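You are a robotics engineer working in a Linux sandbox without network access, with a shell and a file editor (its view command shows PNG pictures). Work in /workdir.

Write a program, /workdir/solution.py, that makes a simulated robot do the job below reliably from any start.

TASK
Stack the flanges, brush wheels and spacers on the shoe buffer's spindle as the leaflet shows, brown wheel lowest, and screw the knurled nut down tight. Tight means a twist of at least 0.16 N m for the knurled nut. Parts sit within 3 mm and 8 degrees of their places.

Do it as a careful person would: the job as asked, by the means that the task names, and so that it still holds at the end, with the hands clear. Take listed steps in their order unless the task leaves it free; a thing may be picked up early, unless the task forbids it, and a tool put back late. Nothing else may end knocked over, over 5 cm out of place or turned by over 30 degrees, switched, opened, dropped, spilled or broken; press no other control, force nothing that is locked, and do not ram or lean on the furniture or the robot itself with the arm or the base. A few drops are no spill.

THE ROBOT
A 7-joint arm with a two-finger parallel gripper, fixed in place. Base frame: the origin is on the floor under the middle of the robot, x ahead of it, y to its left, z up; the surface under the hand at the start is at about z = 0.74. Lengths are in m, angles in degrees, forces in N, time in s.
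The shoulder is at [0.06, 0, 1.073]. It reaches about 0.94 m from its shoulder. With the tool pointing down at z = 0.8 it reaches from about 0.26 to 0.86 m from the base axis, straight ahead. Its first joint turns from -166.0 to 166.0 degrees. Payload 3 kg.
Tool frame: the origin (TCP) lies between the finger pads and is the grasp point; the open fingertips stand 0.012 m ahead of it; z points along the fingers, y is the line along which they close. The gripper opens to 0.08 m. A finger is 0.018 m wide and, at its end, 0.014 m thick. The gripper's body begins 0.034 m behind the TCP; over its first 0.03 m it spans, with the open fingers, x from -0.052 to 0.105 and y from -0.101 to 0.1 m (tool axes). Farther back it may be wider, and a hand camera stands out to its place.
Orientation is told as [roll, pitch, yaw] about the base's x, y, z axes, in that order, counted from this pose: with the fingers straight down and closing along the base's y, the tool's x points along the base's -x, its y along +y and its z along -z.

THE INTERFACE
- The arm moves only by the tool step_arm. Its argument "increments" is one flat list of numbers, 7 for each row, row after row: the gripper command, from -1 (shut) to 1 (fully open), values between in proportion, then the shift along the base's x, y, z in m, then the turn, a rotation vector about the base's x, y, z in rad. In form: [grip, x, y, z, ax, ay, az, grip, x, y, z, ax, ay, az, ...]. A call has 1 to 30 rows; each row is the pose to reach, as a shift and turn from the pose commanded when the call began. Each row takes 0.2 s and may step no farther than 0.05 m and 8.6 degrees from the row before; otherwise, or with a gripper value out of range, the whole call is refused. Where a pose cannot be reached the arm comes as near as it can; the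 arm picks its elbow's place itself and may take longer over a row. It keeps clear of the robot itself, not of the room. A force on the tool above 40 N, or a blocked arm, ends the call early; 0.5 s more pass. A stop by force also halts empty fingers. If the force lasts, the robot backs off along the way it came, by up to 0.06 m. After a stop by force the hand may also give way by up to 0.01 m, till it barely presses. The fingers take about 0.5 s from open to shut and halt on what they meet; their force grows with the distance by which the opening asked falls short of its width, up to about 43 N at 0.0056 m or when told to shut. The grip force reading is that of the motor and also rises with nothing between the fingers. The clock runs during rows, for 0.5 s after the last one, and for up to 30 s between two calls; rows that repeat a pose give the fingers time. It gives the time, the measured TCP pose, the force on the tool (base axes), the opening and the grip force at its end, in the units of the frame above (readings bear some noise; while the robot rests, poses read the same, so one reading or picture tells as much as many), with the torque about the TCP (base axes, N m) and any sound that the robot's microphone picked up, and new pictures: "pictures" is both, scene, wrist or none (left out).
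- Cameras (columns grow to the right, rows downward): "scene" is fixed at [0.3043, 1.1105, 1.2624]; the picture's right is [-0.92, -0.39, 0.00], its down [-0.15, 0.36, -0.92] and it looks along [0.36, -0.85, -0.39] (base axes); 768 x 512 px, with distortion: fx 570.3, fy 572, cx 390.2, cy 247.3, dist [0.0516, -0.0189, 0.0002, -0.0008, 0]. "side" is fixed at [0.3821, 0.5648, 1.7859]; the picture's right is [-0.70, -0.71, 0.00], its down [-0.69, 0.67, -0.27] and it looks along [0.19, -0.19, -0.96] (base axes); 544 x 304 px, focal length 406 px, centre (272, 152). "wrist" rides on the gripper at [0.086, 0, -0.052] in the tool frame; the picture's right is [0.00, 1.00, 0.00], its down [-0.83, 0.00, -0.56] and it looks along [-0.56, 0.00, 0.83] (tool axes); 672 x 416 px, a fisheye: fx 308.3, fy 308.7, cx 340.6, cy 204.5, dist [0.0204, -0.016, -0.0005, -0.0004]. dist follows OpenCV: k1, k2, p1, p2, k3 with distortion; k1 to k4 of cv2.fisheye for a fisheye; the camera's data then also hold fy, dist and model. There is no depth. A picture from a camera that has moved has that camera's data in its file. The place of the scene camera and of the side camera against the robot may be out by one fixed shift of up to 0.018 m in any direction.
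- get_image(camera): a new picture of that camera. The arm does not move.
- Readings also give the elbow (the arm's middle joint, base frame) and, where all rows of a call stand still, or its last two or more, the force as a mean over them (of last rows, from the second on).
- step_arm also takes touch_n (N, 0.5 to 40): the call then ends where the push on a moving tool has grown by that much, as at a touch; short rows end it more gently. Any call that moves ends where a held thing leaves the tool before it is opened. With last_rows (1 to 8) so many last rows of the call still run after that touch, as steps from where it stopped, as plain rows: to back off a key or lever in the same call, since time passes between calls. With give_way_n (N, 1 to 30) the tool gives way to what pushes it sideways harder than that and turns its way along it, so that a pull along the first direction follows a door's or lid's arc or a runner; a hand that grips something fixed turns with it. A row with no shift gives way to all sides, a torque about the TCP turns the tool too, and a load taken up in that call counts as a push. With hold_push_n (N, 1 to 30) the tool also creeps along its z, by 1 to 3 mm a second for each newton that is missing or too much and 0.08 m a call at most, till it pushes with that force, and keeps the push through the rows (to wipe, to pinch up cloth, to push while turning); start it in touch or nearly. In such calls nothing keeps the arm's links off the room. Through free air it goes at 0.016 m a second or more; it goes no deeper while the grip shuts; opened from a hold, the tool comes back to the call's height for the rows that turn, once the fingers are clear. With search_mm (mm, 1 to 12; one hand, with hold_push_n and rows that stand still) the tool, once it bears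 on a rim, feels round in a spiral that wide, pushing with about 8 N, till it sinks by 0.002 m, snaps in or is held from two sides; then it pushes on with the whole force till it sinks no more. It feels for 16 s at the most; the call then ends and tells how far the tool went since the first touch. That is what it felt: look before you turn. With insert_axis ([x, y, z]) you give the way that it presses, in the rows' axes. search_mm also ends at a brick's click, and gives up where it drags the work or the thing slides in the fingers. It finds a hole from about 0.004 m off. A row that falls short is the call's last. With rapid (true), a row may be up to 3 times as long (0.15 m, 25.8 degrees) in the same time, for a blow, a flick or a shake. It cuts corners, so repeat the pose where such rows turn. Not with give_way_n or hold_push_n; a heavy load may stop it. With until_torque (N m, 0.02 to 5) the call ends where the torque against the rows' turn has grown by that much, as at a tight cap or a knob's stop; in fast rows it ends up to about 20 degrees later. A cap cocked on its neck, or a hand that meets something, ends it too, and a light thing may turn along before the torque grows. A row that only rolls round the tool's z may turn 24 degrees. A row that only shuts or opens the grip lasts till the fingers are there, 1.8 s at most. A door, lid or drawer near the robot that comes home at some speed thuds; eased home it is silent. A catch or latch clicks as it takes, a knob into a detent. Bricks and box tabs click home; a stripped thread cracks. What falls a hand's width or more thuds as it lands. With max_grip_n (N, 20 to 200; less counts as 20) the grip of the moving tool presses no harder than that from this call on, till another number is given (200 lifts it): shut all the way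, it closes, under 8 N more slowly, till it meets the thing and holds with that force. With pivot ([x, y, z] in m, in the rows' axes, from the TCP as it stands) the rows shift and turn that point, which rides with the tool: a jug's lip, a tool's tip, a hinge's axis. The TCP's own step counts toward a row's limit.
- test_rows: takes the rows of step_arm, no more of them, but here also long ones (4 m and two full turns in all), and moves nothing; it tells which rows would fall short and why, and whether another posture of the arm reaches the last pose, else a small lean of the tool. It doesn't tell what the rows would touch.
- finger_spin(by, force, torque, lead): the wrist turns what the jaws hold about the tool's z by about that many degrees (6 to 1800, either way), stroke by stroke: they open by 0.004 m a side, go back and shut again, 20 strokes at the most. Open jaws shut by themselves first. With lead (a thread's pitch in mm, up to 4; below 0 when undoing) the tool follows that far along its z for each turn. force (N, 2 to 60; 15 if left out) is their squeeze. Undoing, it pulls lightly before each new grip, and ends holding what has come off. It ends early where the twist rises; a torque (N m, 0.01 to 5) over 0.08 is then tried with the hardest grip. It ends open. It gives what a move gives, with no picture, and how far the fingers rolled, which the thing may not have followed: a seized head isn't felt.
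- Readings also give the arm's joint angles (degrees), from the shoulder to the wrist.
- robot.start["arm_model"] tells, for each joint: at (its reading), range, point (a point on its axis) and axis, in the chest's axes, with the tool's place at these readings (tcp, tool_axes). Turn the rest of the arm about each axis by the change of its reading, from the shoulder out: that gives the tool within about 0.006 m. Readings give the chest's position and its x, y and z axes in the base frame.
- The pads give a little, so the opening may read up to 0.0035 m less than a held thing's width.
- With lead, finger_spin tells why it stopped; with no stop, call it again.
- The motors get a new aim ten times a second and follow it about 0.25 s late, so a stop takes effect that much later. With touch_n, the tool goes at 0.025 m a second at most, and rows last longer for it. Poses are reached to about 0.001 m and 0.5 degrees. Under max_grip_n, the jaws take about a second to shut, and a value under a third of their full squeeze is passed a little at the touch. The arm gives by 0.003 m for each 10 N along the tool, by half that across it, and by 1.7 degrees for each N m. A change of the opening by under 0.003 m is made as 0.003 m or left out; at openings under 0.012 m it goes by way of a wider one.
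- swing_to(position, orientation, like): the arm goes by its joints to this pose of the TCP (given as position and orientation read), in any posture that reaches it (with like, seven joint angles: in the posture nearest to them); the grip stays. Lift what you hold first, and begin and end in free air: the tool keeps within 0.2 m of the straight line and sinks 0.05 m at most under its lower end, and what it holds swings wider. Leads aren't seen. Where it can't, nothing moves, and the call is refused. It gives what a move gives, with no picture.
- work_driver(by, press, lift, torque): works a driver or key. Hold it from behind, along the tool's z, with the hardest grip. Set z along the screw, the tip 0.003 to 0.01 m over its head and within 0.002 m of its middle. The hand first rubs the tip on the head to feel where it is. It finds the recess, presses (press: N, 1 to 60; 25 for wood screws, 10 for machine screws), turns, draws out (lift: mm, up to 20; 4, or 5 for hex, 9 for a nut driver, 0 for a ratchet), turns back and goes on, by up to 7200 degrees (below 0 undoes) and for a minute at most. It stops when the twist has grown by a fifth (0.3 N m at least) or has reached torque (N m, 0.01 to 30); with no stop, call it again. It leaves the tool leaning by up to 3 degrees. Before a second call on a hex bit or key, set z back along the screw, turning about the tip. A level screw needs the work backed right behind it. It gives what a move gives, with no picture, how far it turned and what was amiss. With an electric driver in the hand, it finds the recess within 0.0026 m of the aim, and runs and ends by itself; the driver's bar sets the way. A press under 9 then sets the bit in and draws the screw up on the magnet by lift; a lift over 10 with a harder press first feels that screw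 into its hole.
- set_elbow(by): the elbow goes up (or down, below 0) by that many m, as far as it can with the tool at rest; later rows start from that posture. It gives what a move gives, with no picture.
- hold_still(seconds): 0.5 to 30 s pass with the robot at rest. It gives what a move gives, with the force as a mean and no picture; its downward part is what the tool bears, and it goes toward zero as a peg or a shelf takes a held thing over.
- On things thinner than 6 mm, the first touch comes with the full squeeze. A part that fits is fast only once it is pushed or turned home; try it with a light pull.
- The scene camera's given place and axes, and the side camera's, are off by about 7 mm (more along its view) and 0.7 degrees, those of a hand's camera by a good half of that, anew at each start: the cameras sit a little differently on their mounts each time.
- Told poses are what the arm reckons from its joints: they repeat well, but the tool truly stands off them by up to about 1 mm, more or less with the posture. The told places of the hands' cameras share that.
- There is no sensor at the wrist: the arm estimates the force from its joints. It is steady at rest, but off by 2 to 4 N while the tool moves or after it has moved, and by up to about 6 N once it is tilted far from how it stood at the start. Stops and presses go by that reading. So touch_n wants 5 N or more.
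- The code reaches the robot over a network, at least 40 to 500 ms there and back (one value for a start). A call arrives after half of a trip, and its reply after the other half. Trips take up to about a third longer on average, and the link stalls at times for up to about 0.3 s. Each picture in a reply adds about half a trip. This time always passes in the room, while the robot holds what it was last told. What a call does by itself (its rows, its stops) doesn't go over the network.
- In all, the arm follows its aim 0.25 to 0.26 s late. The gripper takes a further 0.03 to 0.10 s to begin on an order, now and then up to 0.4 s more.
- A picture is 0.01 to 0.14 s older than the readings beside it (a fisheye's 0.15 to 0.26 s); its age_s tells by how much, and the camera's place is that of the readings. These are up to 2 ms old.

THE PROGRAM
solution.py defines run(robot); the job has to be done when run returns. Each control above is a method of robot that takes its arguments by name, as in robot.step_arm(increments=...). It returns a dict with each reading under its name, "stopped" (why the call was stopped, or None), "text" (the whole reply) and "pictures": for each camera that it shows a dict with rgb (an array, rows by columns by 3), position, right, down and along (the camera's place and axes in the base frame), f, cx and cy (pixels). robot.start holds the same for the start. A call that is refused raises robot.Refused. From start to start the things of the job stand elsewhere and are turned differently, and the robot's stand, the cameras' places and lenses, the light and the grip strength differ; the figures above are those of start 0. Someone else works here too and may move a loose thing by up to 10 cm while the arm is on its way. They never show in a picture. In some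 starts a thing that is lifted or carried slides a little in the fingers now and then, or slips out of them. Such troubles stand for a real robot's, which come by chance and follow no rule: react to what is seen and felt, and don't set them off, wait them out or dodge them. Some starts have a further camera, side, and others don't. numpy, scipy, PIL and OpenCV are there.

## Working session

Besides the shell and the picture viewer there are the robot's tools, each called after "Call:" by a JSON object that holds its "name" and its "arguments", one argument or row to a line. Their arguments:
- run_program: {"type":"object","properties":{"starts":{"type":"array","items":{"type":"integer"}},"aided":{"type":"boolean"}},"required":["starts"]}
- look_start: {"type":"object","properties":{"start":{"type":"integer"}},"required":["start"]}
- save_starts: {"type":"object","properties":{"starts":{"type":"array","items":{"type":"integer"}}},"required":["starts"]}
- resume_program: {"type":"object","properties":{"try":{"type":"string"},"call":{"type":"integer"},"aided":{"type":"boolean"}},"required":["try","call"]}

Start 0 reads:
clock: 0.0
position: [0.4967, 0.0584, 1.1746]
orientation: [0.0, 0.0, 0.0]
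ft_force: [0.0, 0.0, 0.0]
ft_torque: [0.0, 0.0, 0.0]
gripper_width: 0.08
grasp_force: 0.0
joint angles: [5.7, -21.7, 1.7, 126.1, 0.7, 75.6, 7.1]
elbow: [0.0202, -0.002, 1.397]
chest position: [-0.0001, 0.0, 1.073]
chest axes: [[1.0, 0.0, 0.0], [0.0, 1.0, 0.0], [0.0, 0.0, 1.0]]
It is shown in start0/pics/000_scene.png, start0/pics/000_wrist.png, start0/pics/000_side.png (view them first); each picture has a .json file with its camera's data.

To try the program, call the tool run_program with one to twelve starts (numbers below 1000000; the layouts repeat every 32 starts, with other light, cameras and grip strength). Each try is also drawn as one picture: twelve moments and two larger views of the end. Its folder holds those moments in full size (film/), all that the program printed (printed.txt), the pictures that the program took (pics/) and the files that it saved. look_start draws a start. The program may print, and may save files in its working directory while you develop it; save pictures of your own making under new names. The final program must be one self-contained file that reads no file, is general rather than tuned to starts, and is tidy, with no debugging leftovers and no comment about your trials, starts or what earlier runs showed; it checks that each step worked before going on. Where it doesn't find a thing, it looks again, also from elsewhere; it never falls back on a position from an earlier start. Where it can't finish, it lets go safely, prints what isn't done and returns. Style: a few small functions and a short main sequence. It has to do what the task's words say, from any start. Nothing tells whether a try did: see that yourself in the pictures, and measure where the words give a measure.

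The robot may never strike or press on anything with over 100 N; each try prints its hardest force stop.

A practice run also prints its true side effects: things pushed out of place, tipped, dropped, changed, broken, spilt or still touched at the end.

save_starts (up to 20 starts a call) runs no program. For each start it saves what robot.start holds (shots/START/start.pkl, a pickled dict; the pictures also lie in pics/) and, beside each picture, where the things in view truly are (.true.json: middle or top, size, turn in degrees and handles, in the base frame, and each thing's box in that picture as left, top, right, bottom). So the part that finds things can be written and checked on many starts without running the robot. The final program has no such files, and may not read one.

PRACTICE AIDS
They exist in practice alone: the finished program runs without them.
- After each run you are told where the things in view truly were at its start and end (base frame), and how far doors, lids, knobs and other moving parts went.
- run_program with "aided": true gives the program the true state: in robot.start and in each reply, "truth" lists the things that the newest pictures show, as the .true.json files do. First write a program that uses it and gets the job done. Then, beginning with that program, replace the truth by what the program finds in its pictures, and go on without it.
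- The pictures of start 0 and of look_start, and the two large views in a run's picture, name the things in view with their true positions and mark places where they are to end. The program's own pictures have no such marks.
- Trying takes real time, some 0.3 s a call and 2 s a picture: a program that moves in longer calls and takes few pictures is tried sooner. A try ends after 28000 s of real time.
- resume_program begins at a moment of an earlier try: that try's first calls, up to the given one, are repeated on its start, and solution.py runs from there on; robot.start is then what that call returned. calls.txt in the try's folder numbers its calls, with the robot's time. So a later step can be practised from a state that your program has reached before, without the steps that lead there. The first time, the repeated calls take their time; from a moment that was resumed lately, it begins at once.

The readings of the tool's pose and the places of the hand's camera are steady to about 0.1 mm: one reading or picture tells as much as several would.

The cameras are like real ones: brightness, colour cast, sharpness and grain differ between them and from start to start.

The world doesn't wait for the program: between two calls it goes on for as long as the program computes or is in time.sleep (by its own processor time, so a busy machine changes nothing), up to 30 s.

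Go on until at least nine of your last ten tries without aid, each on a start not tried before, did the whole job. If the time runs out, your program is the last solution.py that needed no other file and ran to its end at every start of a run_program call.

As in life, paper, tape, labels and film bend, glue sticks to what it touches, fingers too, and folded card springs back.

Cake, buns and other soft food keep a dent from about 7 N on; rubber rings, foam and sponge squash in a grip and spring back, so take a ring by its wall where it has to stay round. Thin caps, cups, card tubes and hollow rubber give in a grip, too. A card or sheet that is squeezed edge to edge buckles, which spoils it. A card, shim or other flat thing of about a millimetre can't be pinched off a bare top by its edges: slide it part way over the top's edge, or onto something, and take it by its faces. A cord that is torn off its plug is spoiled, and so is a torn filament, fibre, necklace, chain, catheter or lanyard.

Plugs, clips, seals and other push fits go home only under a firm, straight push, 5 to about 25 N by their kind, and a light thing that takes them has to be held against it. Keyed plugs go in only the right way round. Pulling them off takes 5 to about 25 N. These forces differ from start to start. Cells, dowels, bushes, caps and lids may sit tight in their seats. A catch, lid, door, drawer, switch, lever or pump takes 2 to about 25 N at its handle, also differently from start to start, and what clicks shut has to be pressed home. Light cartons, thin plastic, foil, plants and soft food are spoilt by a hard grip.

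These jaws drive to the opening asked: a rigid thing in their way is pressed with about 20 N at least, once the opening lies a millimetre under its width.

```bash
cd /workdir; ls -laR . | head -50; cat start0/pics/*.json; nproc; python3 -c "import cv2, numpy, scipy; print(cv2.__version__, numpy.__version__, scipy.__version__)"
```

```text
.:
total 16
drwxr-xr-x  4 agent agent 4096 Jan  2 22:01 .
drwxr-xr-x 22 root  root  4096 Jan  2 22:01 ..
drwxr-xr-x  2 agent agent 4096 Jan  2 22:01 pics
drwxr-xr-x  3 agent agent 4096 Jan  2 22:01 start0

./pics:
total 8
drwxr-xr-x 2 agent agent 4096 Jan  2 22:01 .
drwxr-xr-x 4 agent agent 4096 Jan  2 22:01 ..

./start0:
total 12
drwxr-xr-x 3 agent agent 4096 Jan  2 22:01 .
drwxr-xr-x 4 agent agent 4096 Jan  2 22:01 ..
drwxr-xr-x 2 agent agent 4096 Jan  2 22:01 pics

./start0/pics:
total 1228
drwxr-xr-x 2 agent agent   4096 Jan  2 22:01 .
drwxr-xr-x 3 agent agent   4096 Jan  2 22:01 ..
-rw-r--r-- 1 agent agent    277 Jan  1  1970 000_scene.json
-rw-r--r-- 1 agent agent 567853 Jan  1  1970 000_scene.png
-rw-r--r-- 1 agent agent    198 Jan  1  1970 000_side.json
-rw-r--r-- 1 agent agent 273961 Jan  1  1970 000_side.png
-rw-r--r-- 1 agent agent    273 Jan  1  1970 000_wrist.json
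-rw-r--r-- 1 agent agent 389519 Jan  1  1970 000_wrist.png
{"position": [0.3043, 1.1105, 1.2624], "right": [-0.9187, -0.3949, 0.0], "down": [-0.1535, 0.357, -0.9214], "along": [0.3639, -0.8465, -0.3886], "f": 570.3, "cx": 390.2, "cy": 247.3, "fy": 572.0, "dist": [0.0516, -0.0189, 0.0002, -0.0008, 0], "model": "radial", "age_s": 0.045}{"position": [0.3821, 0.5648, 1.7859], "right": [-0.6994, -0.7148, 0.0], "down": [-0.6889, 0.674, -0.2666], "along": [0.1905, -0.1864, -0.9638], "f": 406.4, "cx": 272.0, "cy": 152.0, "age_s": 0.019}{"position": [0.4103, 0.0593, 1.2273], "right": [0.0002, 1.0, -0.0006], "down": [0.8271, 0.0001, 0.5622], "along": [0.5622, -0.0006, -0.8271], "f": 308.3, "cx": 340.6, "cy": 204.5, "fy": 308.7, "dist": [0.0204, -0.016, -0.0005, -0.0004], "model": "fisheye", "age_s": 0.179}2
4.12.0 2.3.5 1.16.1
```

View /workdir/start0/pics/000_scene.png

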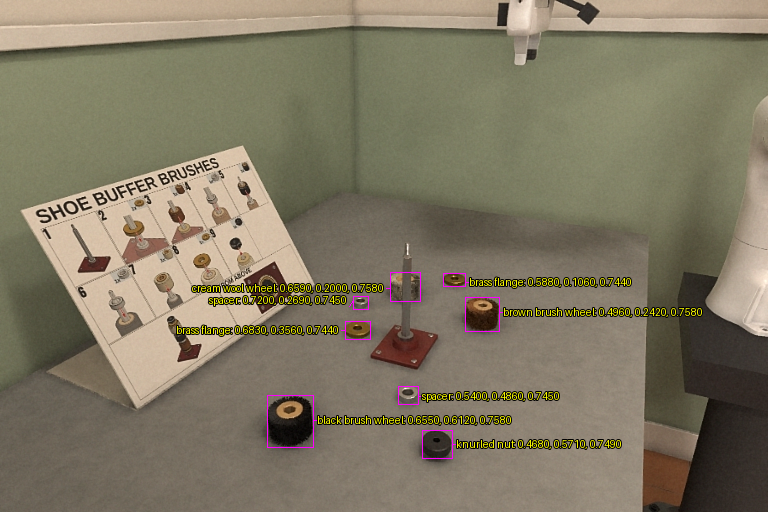

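View /workdir/start0/pics/000_wrist.png

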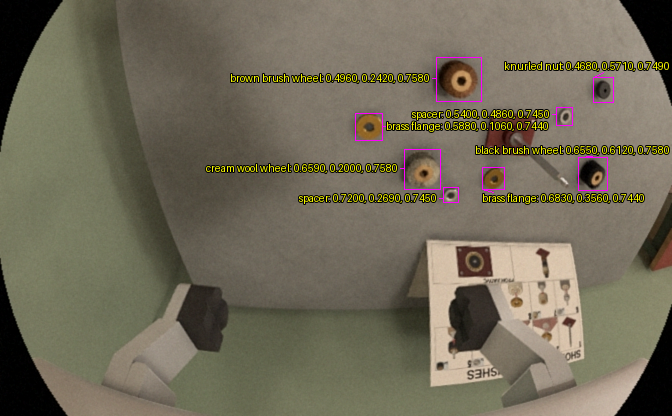

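View /workdir/start0/pics/000_side.png

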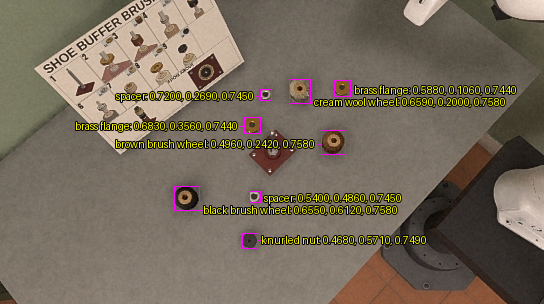

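Call:
{"name": "save_starts", "arguments": {
  "starts": [0,1,2,3,4,5,6,7,8,9,10,11,12,13,14,15]
}}

```text
shots/0: start.pkl, pics/000_scene.true.json, pics/000_wrist.true.json, pics/000_side.true.json
shots/1: start.pkl, pics/000_scene.true.json, pics/000_wrist.true.json, pics/000_side.true.json
shots/2: start.pkl, pics/000_scene.true.json, pics/000_wrist.true.json, pics/000_side.true.json
shots/3: start.pkl, pics/000_scene.true.json, pics/000_wrist.true.json, pics/000_side.true.json
shots/4: start.pkl, pics/000_scene.true.json, pics/000_wrist.true.json, pics/000_side.true.json
shots/5: start.pkl, pics/000_scene.true.json, pics/000_wrist.true.json, pics/000_side.true.json
shots/6: start.pkl, pics/000_scene.true.json, pics/000_wrist.true.json, pics/000_side.true.json
shots/7: start.pkl, pics/000_scene.true.json, pics/000_wrist.true.json, pics/000_side.true.json
shots/8: start.pkl, pics/000_scene.true.json, pics/000_wrist.true.json, pics/000_side.true.json
shots/9: start.pkl, pics/000_scene.true.json, pics/000_wrist.true.json, pics/000_side.true.json
shots/10: start.pkl, pics/000_scene.true.json, pics/000_wrist.true.json, pics/000_side.true.json
shots/11: start.pkl, pics/000_scene.true.json, pics/000_wrist.true.json, pics/000_side.true.json
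shots/12: start.pkl, pics/000_scene.true.json, pics/000_wrist.true.json, pics/000_side.true.json
shots/13: start.pkl, pics/000_scene.true.json, pics/000_wrist.true.json, pics/000_side.true.json
shots/14: start.pkl, pics/000_scene.true.json, pics/000_wrist.true.json, pics/000_side.true.json
shots/15: start.pkl, pics/000_scene.true.json, pics/000_wrist.true.json, pics/000_side.true.json
```

Call:
{"name": "look_start", "arguments": {
  "start": 1
}}

```text
clock: 0.0
position: [0.2788, 0.4854, 1.1493]
orientation: [0.0, 0.0, 0.0]
ft_force: [0.0, 0.0, 0.0]
ft_torque: [0.0, 0.0, 0.0]
gripper_width: 0.08
grasp_force: 0.0
joint angles: [65.0, -5.2, 0.7, 113.0, 0.1, 72.2, 65.7]
elbow: [0.0819, 0.0489, 1.395]
chest position: [0.0002, 0.0, 1.0733]
chest axes: [[1.0, 0.0, 0.0], [0.0, 1.0, 0.0], [0.0, 0.0, 1.0]]
pictures: runs/002_start1/pics/000_scene.png, runs/002_start1/pics/000_wrist.png, runs/002_start1/pics/000_side.png
```

```bash
cd /workdir; ls -R shots/0; cat shots/0/pics/000_scene.true.json; echo; python3 -c "
import pickle
s=pickle.load(open('shots/0/start.pkl','rb'))
for k,v in s.items():
    if k!='pictures': print(k, v)
for k,v in s['pictures'].items():
    print(k, {a:(b if a!='rgb' else b.shape) for a,b in v.items()})
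"
```

```text
shots/0:
pics
start.pkl

shots/0/pics:
000_scene.json
000_scene.png
000_scene.true.json
000_side.json
000_side.png
000_side.true.json
000_wrist.json
000_wrist.png
000_wrist.true.json
{"time_s": 0.0, "things": [{"name": "brass flange", "centre": [0.683, 0.356, 0.744], "size": [0.042, 0.042, 0.008], "yaw": -142.0, "tilt": 0, "foot_top_z": [0.74, 0.748], "box": [345, 321, 370, 339]}, {"name": "brown brush wheel", "centre": [0.496, 0.242, 0.758], "size": [0.056, 0.057, 0.036], "yaw": -110.0, "tilt": 0, "foot_top_z": [0.74, 0.776], "box": [465, 297, 499, 331]}, {"name": "spacer", "centre": [0.54, 0.486, 0.745], "size": [0.027, 0.027, 0.01], "yaw": 33.0, "tilt": 0, "foot_top_z": [0.74, 0.75], "box": [398, 386, 418, 404]}, {"name": "black brush wheel", "centre": [0.655, 0.612, 0.758], "size": [0.056, 0.057, 0.036], "yaw": -154.0, "tilt": 0, "foot_top_z": [0.74, 0.776], "box": [267, 395, 313, 447]}, {"name": "spacer", "centre": [0.72, 0.269, 0.745], "size": [0.027, 0.027, 0.01], "yaw": 180.0, "tilt": 0, "foot_top_z": [0.74, 0.75], "box": [353, 296, 368, 309]}, {"name": "cream wool wheel", "centre": [0.659, 0.2, 0.758], "size": [0.056, 0.057, 0.036], "yaw": -70.0, "tilt": 0, "foot_top_z": [0.74, 0.776], "box": [390, 272, 420, 301]}, {"name": "brass flange", "centre": [0.588, 0.106, 0.744], "size": [0.042, 0.042, 0.008], "yaw": 89.0, "tilt": 0, "foot_top_z": [0.74, 0.748], "box": [443, 273, 465, 286]}, {"name": "knurled nut", "centre": [0.468, 0.571, 0.749], "size": [0.035, 0.035, 0.019], "yaw": -178.0, "tilt": 0, "foot_top_z": [0.74, 0.759], "box": [422, 430, 452, 458]}]}
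stopped None
text clock: 0.0
position: [0.4967, 0.0584, 1.1746]
orientation: [0.0, 0.0, 0.0]
ft_force: [0.0, 0.0, 0.0]
ft_torque: [0.0, 0.0, 0.0]
gripper_width: 0.08
grasp_force: 0.0
joint angles: [5.7, -21.7, 1.7, 126.1, 0.7, 75.6, 7.1]
elbow: [0.0202, -0.002, 1.397]
chest position: [-0.0001, 0.0, 1.073]
chest axes: [[1.0, 0.0, 0.0], [0.0, 1.0, 0.0], [0.0, 0.0, 1.0]]
clock 0.0
position [0.4967, 0.0584, 1.1746]
orientation [0.0, 0.0, 0.0]
ft_force [0.0, 0.0, 0.0]
ft_torque [0.0, 0.0, 0.0]
gripper_width 0.08
grasp_force 0.0
joint angles [5.7, -21.7, 1.7, 126.1, 0.7, 75.6, 7.1]
elbow [0.0202, -0.002, 1.397]
chest position [-0.0001, 0.0, 1.073]
chest axes [[1.0, 0.0, 0.0], [0.0, 1.0, 0.0], [0.0, 0.0, 1.0]]
arm_model {'at': [5.66, -21.71, 1.67, 126.08, 0.67, 75.58, 7.08], 'range': [[-164.0, 164.0], [-99.0, 99.0], [-164.0, 164.0], [6.0, 174.0], [-164.0, 164.0], [-33.0, 179.0], [-209.0, 119.0]], 'point': [[0.06, 0.0, 0.0], [0.06, 0.0, 0.0], [-0.0563, -0.0115, 0.2936], [0.0197, -0.0016, 0.3241], [0.4091, 0.0475, 0.3086], [0.4091, 0.0475, 0.3086], [0.4965, 0.0583, 0.2017]], 'axis': [[0.0, 0.0, 1.0], [-0.0986, 0.9951, 0.0], [-0.3681, -0.0365, 0.9291], [-0.1254, 0.9921, -0.0108], [0.9613, 0.1188, -0.2484], [-0.1225, 0.9925, 0.0005], [0.0006, 0.0006, -1.0]], 'slides': [False, False, False, False, False, False, False], 'tcp': [0.4966, 0.0584, 0.1017], 'tool_axes': [[-1.0, 0.0008, -0.0006], [0.0008, 1.0, 0.0006], [0.0006, 0.0006, -1.0]]}
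scene {'position': array([0.3043, 1.1105, 1.2624]), 'right': array([-0.9187, -0.3949,  0.    ]), 'down': array([-0.1535,  0.357 , -0.9214]), 'along': array([ 0.3639, -0.8465, -0.3886]), 'f': 570.3, 'cx': 390.2, 'cy': 247.3, 'fy': 572.0, 'dist': array([ 0.0516, -0.0189,  0.0002, -0.0008,  0.    ]), 'model': 'radial', 'age_s': 0.045, 'rgb': (512, 768, 3)}
wrist {'position': array([0.4103, 0.0593, 1.2273]), 'right': array([ 2.e-04,  1.e+00, -6.e-04]), 'down': array([8.271e-01, 1.000e-04, 5.622e-01]), 'along': array([ 5.622e-01, -6.000e-04, -8.271e-01]), 'f': 308.3, 'cx': 340.6, 'cy': 204.5, 'fy': 308.7, 'dist': array([ 0.0204, -0.016 , -0.0005, -0.0004]), 'model': 'fisheye', 'age_s': 0.179, 'rgb': (416, 672, 3)}
side {'position': array([0.3821, 0.5648, 1.7859]), 'right': array([-0.6994, -0.7148,  0.    ]), 'down': array([-0.6889,  0.674 , -0.2666]), 'along': array([ 0.1905, -0.1864, -0.9638]), 'f': 406.4, 'cx': 272.0, 'cy': 152.0, 'age_s': 0.019, 'rgb': (304, 544, 3)}
```

View /workdir/runs/002_start1/pics/000_scene.png

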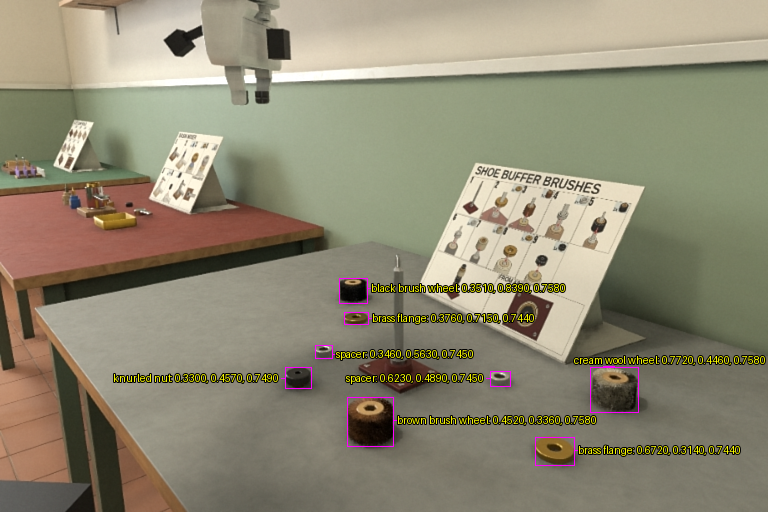

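Call:
{"name": "save_starts", "arguments": {
  "starts": [16,17,18,19,20,21,22,23,24,25,26,27,28,29,30,31]
}}

```text
shots/16: start.pkl, pics/000_scene.true.json, pics/000_wrist.true.json, pics/000_side.true.json
shots/17: start.pkl, pics/000_scene.true.json, pics/000_wrist.true.json, pics/000_side.true.json
shots/18: start.pkl, pics/000_scene.true.json, pics/000_wrist.true.json, pics/000_side.true.json
shots/19: start.pkl, pics/000_scene.true.json, pics/000_wrist.true.json, pics/000_side.true.json
shots/20: start.pkl, pics/000_scene.true.json, pics/000_wrist.true.json, pics/000_side.true.json
shots/21: start.pkl, pics/000_scene.true.json, pics/000_wrist.true.json, pics/000_side.true.json
shots/22: start.pkl, pics/000_scene.true.json, pics/000_wrist.true.json, pics/000_side.true.json
shots/23: start.pkl, pics/000_scene.true.json, pics/000_wrist.true.json, pics/000_side.true.json
shots/24: start.pkl, pics/000_scene.true.json, pics/000_wrist.true.json, pics/000_side.true.json
shots/25: start.pkl, pics/000_scene.true.json, pics/000_wrist.true.json, pics/000_side.true.json
shots/26: start.pkl, pics/000_scene.true.json, pics/000_wrist.true.json, pics/000_side.true.json
shots/27: start.pkl, pics/000_scene.true.json, pics/000_wrist.true.json, pics/000_side.true.json
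shots/28: start.pkl, pics/000_scene.true.json, pics/000_wrist.true.json, pics/000_side.true.json
shots/29: start.pkl, pics/000_scene.true.json, pics/000_wrist.true.json, pics/000_side.true.json
shots/30: start.pkl, pics/000_scene.true.json, pics/000_wrist.true.json, pics/000_side.true.json
shots/31: start.pkl, pics/000_scene.true.json, pics/000_wrist.true.json, pics/000_side.true.json
```

```bash
cd /workdir; mkdir -p dev; cat > dev/mont.py <<'E'
import pickle,cv2,numpy as np,json
for cam in ['scene','wrist']:
  for part in range(2):
    ims=[]
    for i in range(part*16,part*16+16):
        s=pickle.load(open(f'shots/{i}/start.pkl','rb'))
        im=cv2.resize(s['pictures'][cam]['rgb'][:,:,::-1],(480,320),interpolation=cv2.INTER_AREA).copy()
        cv2.putText(im,str(i),(5,25),0,0.9,(0,255,255),2)
        ims.append(im)
    cv2.imwrite(f'dev/m_{cam}{part}.png',np.vstack([np.hstack(ims[r*4:r*4+4]) for r in range(4)]))
for i in range(32):
    s=pickle.load(open(f'shots/{i}/start.pkl','rb'))
    th={}
    for c in ['scene','wrist','side']:
        try:
            for t in json.load(open(f'shots/{i}/pics/000_{c}.true.json'))['things']:
                th[(t['name'],tuple(t['centre']))]=t
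        except Exception as e: pass
    print(i,s['position'],s['orientation'],list(s['pictures']),{c:(p['rgb'].shape,p['f'],p.get('model')) for c,p in s['pictures'].items()},s['pictures']['scene']['position'], s['chest position'])
    for k,t in sorted(th.items()): print('    ',t['name'],t['centre'],t['size'],t['tilt'], 'r=%.2f'%np.hypot(t['centre'][0]-0.06,t['centre'][1])) if i<6 else None
E
python3 dev/mont.py
```

```text
0 [0.4967, 0.0584, 1.1746] [0.0, 0.0, 0.0] ['scene', 'wrist', 'side'] {'scene': ((512, 768, 3), 570.3, 'radial'), 'wrist': ((416, 672, 3), 308.3, 'fisheye'), 'side': ((304, 544, 3), 406.4, None)} [0.3043 1.1105 1.2624] [-0.0001, 0.0, 1.073]
     black brush wheel [0.655, 0.612, 0.758] [0.056, 0.057, 0.036] 0 r=0.85
     brass flange [0.588, 0.106, 0.744] [0.042, 0.042, 0.008] 0 r=0.54
     brass flange [0.683, 0.356, 0.744] [0.042, 0.042, 0.008] 0 r=0.72
     brown brush wheel [0.496, 0.242, 0.758] [0.056, 0.057, 0.036] 0 r=0.50
     cream wool wheel [0.659, 0.2, 0.758] [0.056, 0.057, 0.036] 0 r=0.63
     knurled nut [0.468, 0.571, 0.749] [0.035, 0.035, 0.019] 0 r=0.70
     spacer [0.54, 0.486, 0.745] [0.027, 0.027, 0.01] 0 r=0.68
     spacer [0.72, 0.269, 0.745] [0.027, 0.027, 0.01] 0 r=0.71
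1 [0.2788, 0.4854, 1.1493] [0.0, 0.0, 0.0] ['scene', 'wrist', 'side'] {'scene': ((512, 768, 3), 593.1, 'radial'), 'wrist': ((416, 672, 3), 308.3, 'fisheye'), 'side': ((304, 544, 3), 417.6, None)} [ 0.5468 -0.3243  1.1521] [0.0002, 0.0, 1.0733]
     black brush wheel [0.351, 0.839, 0.758] [0.056, 0.057, 0.036] 0 r=0.89
     brass flange [0.376, 0.715, 0.744] [0.042, 0.042, 0.008] 0 r=0.78
     brass flange [0.672, 0.314, 0.744] [0.042, 0.042, 0.008] 0 r=0.69
     brown brush wheel [0.452, 0.336, 0.758] [0.056, 0.057, 0.036] 0 r=0.52
     cream wool wheel [0.772, 0.446, 0.758] [0.056, 0.057, 0.036] 0 r=0.84
     knurled nut [0.33, 0.457, 0.749] [0.035, 0.035, 0.019] 0 r=0.53
     spacer [0.346, 0.563, 0.745] [0.027, 0.027, 0.01] 0 r=0.63
     spacer [0.623, 0.489, 0.745] [0.027, 0.027, 0.01] 0 r=0.75
2 [0.4028, -0.008, 1.1871] [0.0, 0.0, 0.1] ['scene', 'wrist', 'side'] {'scene': ((512, 768, 3), 613.6, 'radial'), 'wrist': ((416, 672, 3), 308.3, 'fisheye'), 'side': ((304, 544, 3), 316.8, None)} [0.1149 1.0614 1.1071] [0.0, 0.0001, 1.0731]
     black brush wheel [0.474, 0.554, 0.758] [0.056, 0.057, 0.036] 0 r=0.69
     brass flange [0.548, 0.439, 0.744] [0.042, 0.042, 0.008] 0 r=0.66
     brass flange [0.761, 0.123, 0.744] [0.042, 0.042, 0.008] 0 r=0.71
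     brown brush wheel [0.477, 0.247, 0.758] [0.056, 0.057, 0.036] 0 r=0.48
     cream wool wheel [0.661, 0.131, 0.758] [0.056, 0.057, 0.036] 0 r=0.62
     knurled nut [0.723, 0.231, 0.749] [0.035, 0.035, 0.019] 0 r=0.70
     spacer [0.386, 0.173, 0.745] [0.027, 0.027, 0.01] 0 r=0.37
     spacer [0.679, 0.319, 0.745] [0.027, 0.027, 0.01] 0 r=0.70
3 [0.4151, 0.3332, 1.1582] [0.1, 0.0, -0.1] ['scene', 'wrist', 'side'] {'scene': ((512, 768, 3), 574.0, 'radial'), 'wrist': ((416, 672, 3), 308.3, 'fisheye'), 'side': ((304, 544, 3), 303.3, None)} [0.8074 1.1022 1.1972] [-0.0002, 0.0001, 1.0731]
     black brush wheel [0.419, 0.363, 0.758] [0.056, 0.057, 0.036] 0 r=0.51
     brass flange [0.661, 0.253, 0.744] [0.042, 0.042, 0.008] 0 r=0.65
     brass flange [0.75, 0.208, 0.744] [0.042, 0.042, 0.008] 0 r=0.72
     brown brush wheel [0.567, 0.23, 0.758] [0.056, 0.057, 0.036] 0 r=0.56
     cream wool wheel [0.383, 0.127, 0.758] [0.056, 0.057, 0.036] 0 r=0.35
     knurled nut [0.692, 0.322, 0.749] [0.035, 0.035, 0.019] 0 r=0.71
     spacer [0.54, 0.585, 0.745] [0.027, 0.027, 0.01] 0 r=0.76
     spacer [0.749, 0.086, 0.745] [0.027, 0.027, 0.01] 0 r=0.69
4 [0.4385, 0.0573, 1.1759] [0.0, 0.0, 0.0] ['scene', 'wrist', 'side'] {'scene': ((512, 768, 3), 697.9, 'radial'), 'wrist': ((416, 672, 3), 308.3, 'fisheye'), 'side': ((304, 544, 3), 322.1, None)} [-0.0728  1.2469  1.3458] [0.0, 0.0, 1.0732]
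     black brush wheel [0.518, 0.396, 0.758] [0.056, 0.057, 0.036] 0 r=0.61
     brass flange [0.373, 0.301, 0.744] [0.042, 0.042, 0.008] 0 r=0.43
     brass flange [0.725, 0.232, 0.744] [0.042, 0.042, 0.008] 0 r=0.70
     brown brush wheel [0.592, 0.117, 0.758] [0.056, 0.057, 0.036] 0 r=0.54
     cream wool wheel [0.476, 0.033, 0.758] [0.056, 0.057, 0.036] 0 r=0.42
     knurled nut [0.598, 0.483, 0.749] [0.035, 0.035, 0.019] 0 r=0.72
     spacer [0.612, 0.423, 0.745] [0.027, 0.027, 0.01] 0 r=0.70
     spacer [0.696, -0.024, 0.745] [0.027, 0.027, 0.01] 0 r=0.64
5 [0.4017, 0.0836, 1.1691] [0.0, 0.0, 0.0] ['scene', 'wrist', 'side'] {'scene': ((512, 768, 3), 601.3, 'radial'), 'wrist': ((416, 672, 3), 308.3, 'fisheye'), 'side': ((304, 544, 3), 417.6, None)} [-0.1058  1.0156  1.3219] [0.0, 0.0, 1.0728]
     black brush wheel [0.672, 0.542, 0.758] [0.056, 0.057, 0.036] 0 r=0.82
     brass flange [0.403, 0.451, 0.744] [0.042, 0.042, 0.008] 0 r=0.57
     brass flange [0.487, 0.431, 0.744] [0.042, 0.042, 0.008] 0 r=0.61
     brown brush wheel [0.597, 0.332, 0.758] [0.056, 0.057, 0.036] 0 r=0.63
     cream wool wheel [0.521, 0.689, 0.758] [0.056, 0.057, 0.036] 0 r=0.83
     knurled nut [0.429, 0.734, 0.749] [0.035, 0.035, 0.019] 0 r=0.82
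     spacer [0.401, 0.568, 0.745] [0.027, 0.027, 0.01] 0 r=0.66
     spacer [0.496, 0.342, 0.745] [0.027, 0.027, 0.01] 0 r=0.55
6 [0.3775, 0.2738, 1.1666] [0.1, 0.0, 0.1] ['scene', 'wrist', 'side'] {'scene': ((512, 768, 3), 549.7, 'radial'), 'wrist': ((416, 672, 3), 308.3, 'fisheye'), 'side': ((304, 544, 3), 305.4, None)} [0.3392 1.0792 1.1944] [0.0, 0.0, 1.0729]
7 [0.3108, 0.4138, 1.1509] [0.0, 0.0, 0.0] ['scene', 'wrist', 'side'] {'scene': ((512, 768, 3), 652.4, 'radial'), 'wrist': ((416, 672, 3), 308.3, 'fisheye'), 'side': ((304, 544, 3), 366.0, None)} [ 0.6167 -0.423   1.281 ] [-0.0, 0.0001, 1.073]
8 [0.1012, 0.5462, 1.1068] [0.1, 0.1, 0.0] ['scene', 'wrist', 'side'] {'scene': ((512, 768, 3), 697.9, 'radial'), 'wrist': ((416, 672, 3), 308.3, 'fisheye'), 'side': ((304, 544, 3), 417.6, None)} [-0.3649  0.8467  1.2063] [0.0, -0.0002, 1.0729]
9 [0.2746, 0.4877, 1.1328] [0.0, 0.0, 0.0] ['scene', 'wrist', 'side'] {'scene': ((512, 768, 3), 642.1, 'radial'), 'wrist': ((416, 672, 3), 308.3, 'fisheye'), 'side': ((304, 544, 3), 417.6, None)} [-0.2153  0.7318  1.1719] [0.0002, 0.0004, 1.073]
10 [0.3574, -0.1306, 1.126] [0.0, 0.0, 0.0] ['scene', 'wrist', 'side'] {'scene': ((512, 768, 3), 599.0, 'radial'), 'wrist': ((416, 672, 3), 308.3, 'fisheye'), 'side': ((304, 544, 3), 417.6, None)} [-0.0385 -0.7977  1.3103] [-0.0001, -0.0003, 1.0731]
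11 [0.259, -0.343, 1.1982] [0.0, -0.1, 0.0] ['scene', 'wrist', 'side'] {'scene': ((512, 768, 3), 522.3, 'radial'), 'wrist': ((416, 672, 3), 308.3, 'fisheye'), 'side': ((304, 544, 3), 334.4, None)} [0.8609 0.1399 1.2906] [0.0001, -0.0001, 1.073]
12 [0.3632, 0.2926, 1.1779] [0.0, 0.0, 0.0] ['scene', 'wrist', 'side'] {'scene': ((512, 768, 3), 655.9, 'radial'), 'wrist': ((416, 672, 3), 308.3, 'fisheye'), 'side': ((304, 544, 3), 350.5, None)} [0.0164 0.8005 1.1339] [-0.0, 0.0, 1.073]
13 [0.3532, 0.2463, 1.2017] [0.0, 0.0, 0.0] ['scene', 'wrist', 'side'] {'scene': ((512, 768, 3), 660.2, 'radial'), 'wrist': ((416, 672, 3), 308.3, 'fisheye'), 'side': ((304, 544, 3), 417.6, None)} [-0.0049  0.7396  1.1387] [0.0, 0.0, 1.0731]
14 [0.4477, -0.1509, 1.1899] [-0.1, -0.1, 0.2] ['scene', 'wrist', 'side'] {'scene': ((512, 768, 3), 587.8, 'radial'), 'wrist': ((416, 672, 3), 308.3, 'fisheye'), 'side': ((304, 544, 3), 385.1, None)} [0.0135 0.8221 1.2312] [0.0002, -0.0, 1.073]
15 [0.4001, 0.0907, 1.1792] [0.0, 0.1, 0.0] ['scene', 'wrist', 'side'] {'scene': ((512, 768, 3), 563.5, 'radial'), 'wrist': ((416, 672, 3), 308.3, 'fisheye'), 'side': ((304, 544, 3), 328.0, None)} [-0.2387  0.6331  1.167 ] [-0.0, -0.0002, 1.073]
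16 [0.0321, 0.4784, 1.1558] [0.0, 0.0, 0.0] ['scene', 'wrist', 'side'] {'scene': ((512, 768, 3), 652.9, 'radial'), 'wrist': ((416, 672, 3), 308.3, 'fisheye'), 'side': ((304, 544, 3), 417.6, None)} [ 0.6395 -0.3835  1.2855] [-0.0, -0.0001, 1.0731]
17 [0.3241, 0.2619, 1.1352] [0.0, 0.0, -0.1] ['scene', 'wrist', 'side'] {'scene': ((512, 768, 3), 697.9, 'radial'), 'wrist': ((416, 672, 3), 308.3, 'fisheye'), 'side': ((304, 544, 3), 346.5, None)} [-0.5126  0.3518  1.3148] [0.0001, 0.0, 1.0731]
18 [0.3081, 0.2279, 1.1659] [0.0, 0.1, -0.1] ['scene', 'wrist', 'side'] {'scene': ((512, 768, 3), 697.9, 'radial'), 'wrist': ((416, 672, 3), 308.3, 'fisheye'), 'side': ((304, 544, 3), 371.0, None)} [-0.438   0.926   1.3066] [0.0001, 0.0001, 1.073]
19 [0.2709, 0.3443, 1.1825] [0.0, 0.0, 0.1] ['scene', 'wrist', 'side'] {'scene': ((512, 768, 3), 665.4, 'radial'), 'wrist': ((416, 672, 3), 308.3, 'fisheye'), 'side': ((304, 544, 3), 414.1, None)} [0.0545 0.978  1.3217] [-0.0001, 0.0, 1.073]
20 [0.5012, -0.0007, 1.1459] [-0.1, 0.0, 0.2] ['scene', 'wrist', 'side'] {'scene': ((512, 768, 3), 697.9, 'radial'), 'wrist': ((416, 672, 3), 308.3, 'fisheye'), 'side': ((304, 544, 3), 417.6, None)} [-0.5157  1.0172  1.4063] [-0.0001, -0.0001, 1.0731]
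21 [0.4489, -0.0279, 1.1813] [0.1, -0.1, 0.2] ['scene', 'wrist', 'side'] {'scene': ((512, 768, 3), 644.1, 'radial'), 'wrist': ((416, 672, 3), 308.3, 'fisheye'), 'side': ((304, 544, 3), 350.2, None)} [ 0.0863 -0.4006  1.3086] [-0.0001, 0.0001, 1.0731]
22 [0.2907, 0.4446, 1.1253] [0.0, 0.0, 0.0] ['scene', 'wrist', 'side'] {'scene': ((512, 768, 3), 697.9, 'radial'), 'wrist': ((416, 672, 3), 308.3, 'fisheye'), 'side': ((304, 544, 3), 376.5, None)} [-0.3483  0.3273  1.2206] [0.0, -0.0001, 1.073]
23 [0.5192, 0.078, 1.1523] [0.0, 0.0, 0.0] ['scene', 'wrist', 'side'] {'scene': ((512, 768, 3), 590.0, 'radial'), 'wrist': ((416, 672, 3), 308.3, 'fisheye'), 'side': ((304, 544, 3), 417.6, None)} [-0.252   0.9545  1.1027] [-0.0001, 0.0002, 1.0728]
24 [0.4544, 0.1624, 1.1517] [0.0, 0.0, 0.0] ['scene', 'wrist', 'side'] {'scene': ((512, 768, 3), 579.4, 'radial'), 'wrist': ((416, 672, 3), 308.3, 'fisheye'), 'side': ((304, 544, 3), 269.8, None)} [-0.4116  0.4613  1.1684] [0.0001, 0.0, 1.0731]
25 [0.3866, 0.1379, 1.1259] [0.0, 0.0, 0.0] ['scene', 'wrist', 'side'] {'scene': ((512, 768, 3), 605.1, 'radial'), 'wrist': ((416, 672, 3), 308.3, 'fisheye'), 'side': ((304, 544, 3), 341.3, None)} [-0.3559  0.2279  1.2272] [-0.0001, -0.0001, 1.0731]
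26 [0.1753, 0.3976, 1.1673] [0.0, 0.0, 0.0] ['scene', 'wrist', 'side'] {'scene': ((512, 768, 3), 639.1, 'radial'), 'wrist': ((416, 672, 3), 308.3, 'fisheye'), 'side': ((304, 544, 3), 417.6, None)} [0.4149 1.2206 1.1757] [-0.0001, 0.0, 1.0731]
27 [-0.0853, -0.3962, 1.2086] [0.0, 0.0, 0.0] ['scene', 'wrist', 'side'] {'scene': ((512, 768, 3), 697.9, 'radial'), 'wrist': ((416, 672, 3), 308.3, 'fisheye'), 'side': ((304, 544, 3), 417.6, None)} [0.3305 0.3157 1.1446] [-0.0001, 0.0001, 1.073]
28 [0.0137, 0.4213, 1.1392] [0.0, 0.0, 0.1] ['scene', 'wrist', 'side'] {'scene': ((512, 768, 3), 664.8, 'radial'), 'wrist': ((416, 672, 3), 308.3, 'fisheye'), 'side': ((304, 544, 3), 417.6, None)} [-0.5131  0.6868  1.1763] [-0.0001, -0.0, 1.073]
29 [0.4043, -0.0587, 1.2124] [0.1, 0.0, 0.0] ['scene', 'wrist', 'side'] {'scene': ((512, 768, 3), 697.9, 'radial'), 'wrist': ((416, 672, 3), 308.3, 'fisheye'), 'side': ((304, 544, 3), 379.0, None)} [-0.002  -0.4953  1.3395] [-0.0001, -0.0, 1.0731]
30 [0.3435, -0.2075, 1.1672] [0.0, 0.0, 0.0] ['scene', 'wrist', 'side'] {'scene': ((512, 768, 3), 661.3, 'radial'), 'wrist': ((416, 672, 3), 308.3, 'fisheye'), 'side': ((304, 544, 3), 417.6, None)} [0.7005 0.3758 1.2984] [-0.0, -0.0001, 1.073]
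31 [0.3246, 0.2633, 1.1999] [0.0, 0.0, 0.2] ['scene', 'wrist', 'side'] {'scene': ((512, 768, 3), 697.9, 'radial'), 'wrist': ((416, 672, 3), 308.3, 'fisheye'), 'side': ((304, 544, 3), 379.0, None)} [-0.5071  0.6635  1.441 ] [0.0001, 0.0001, 1.0729]
```

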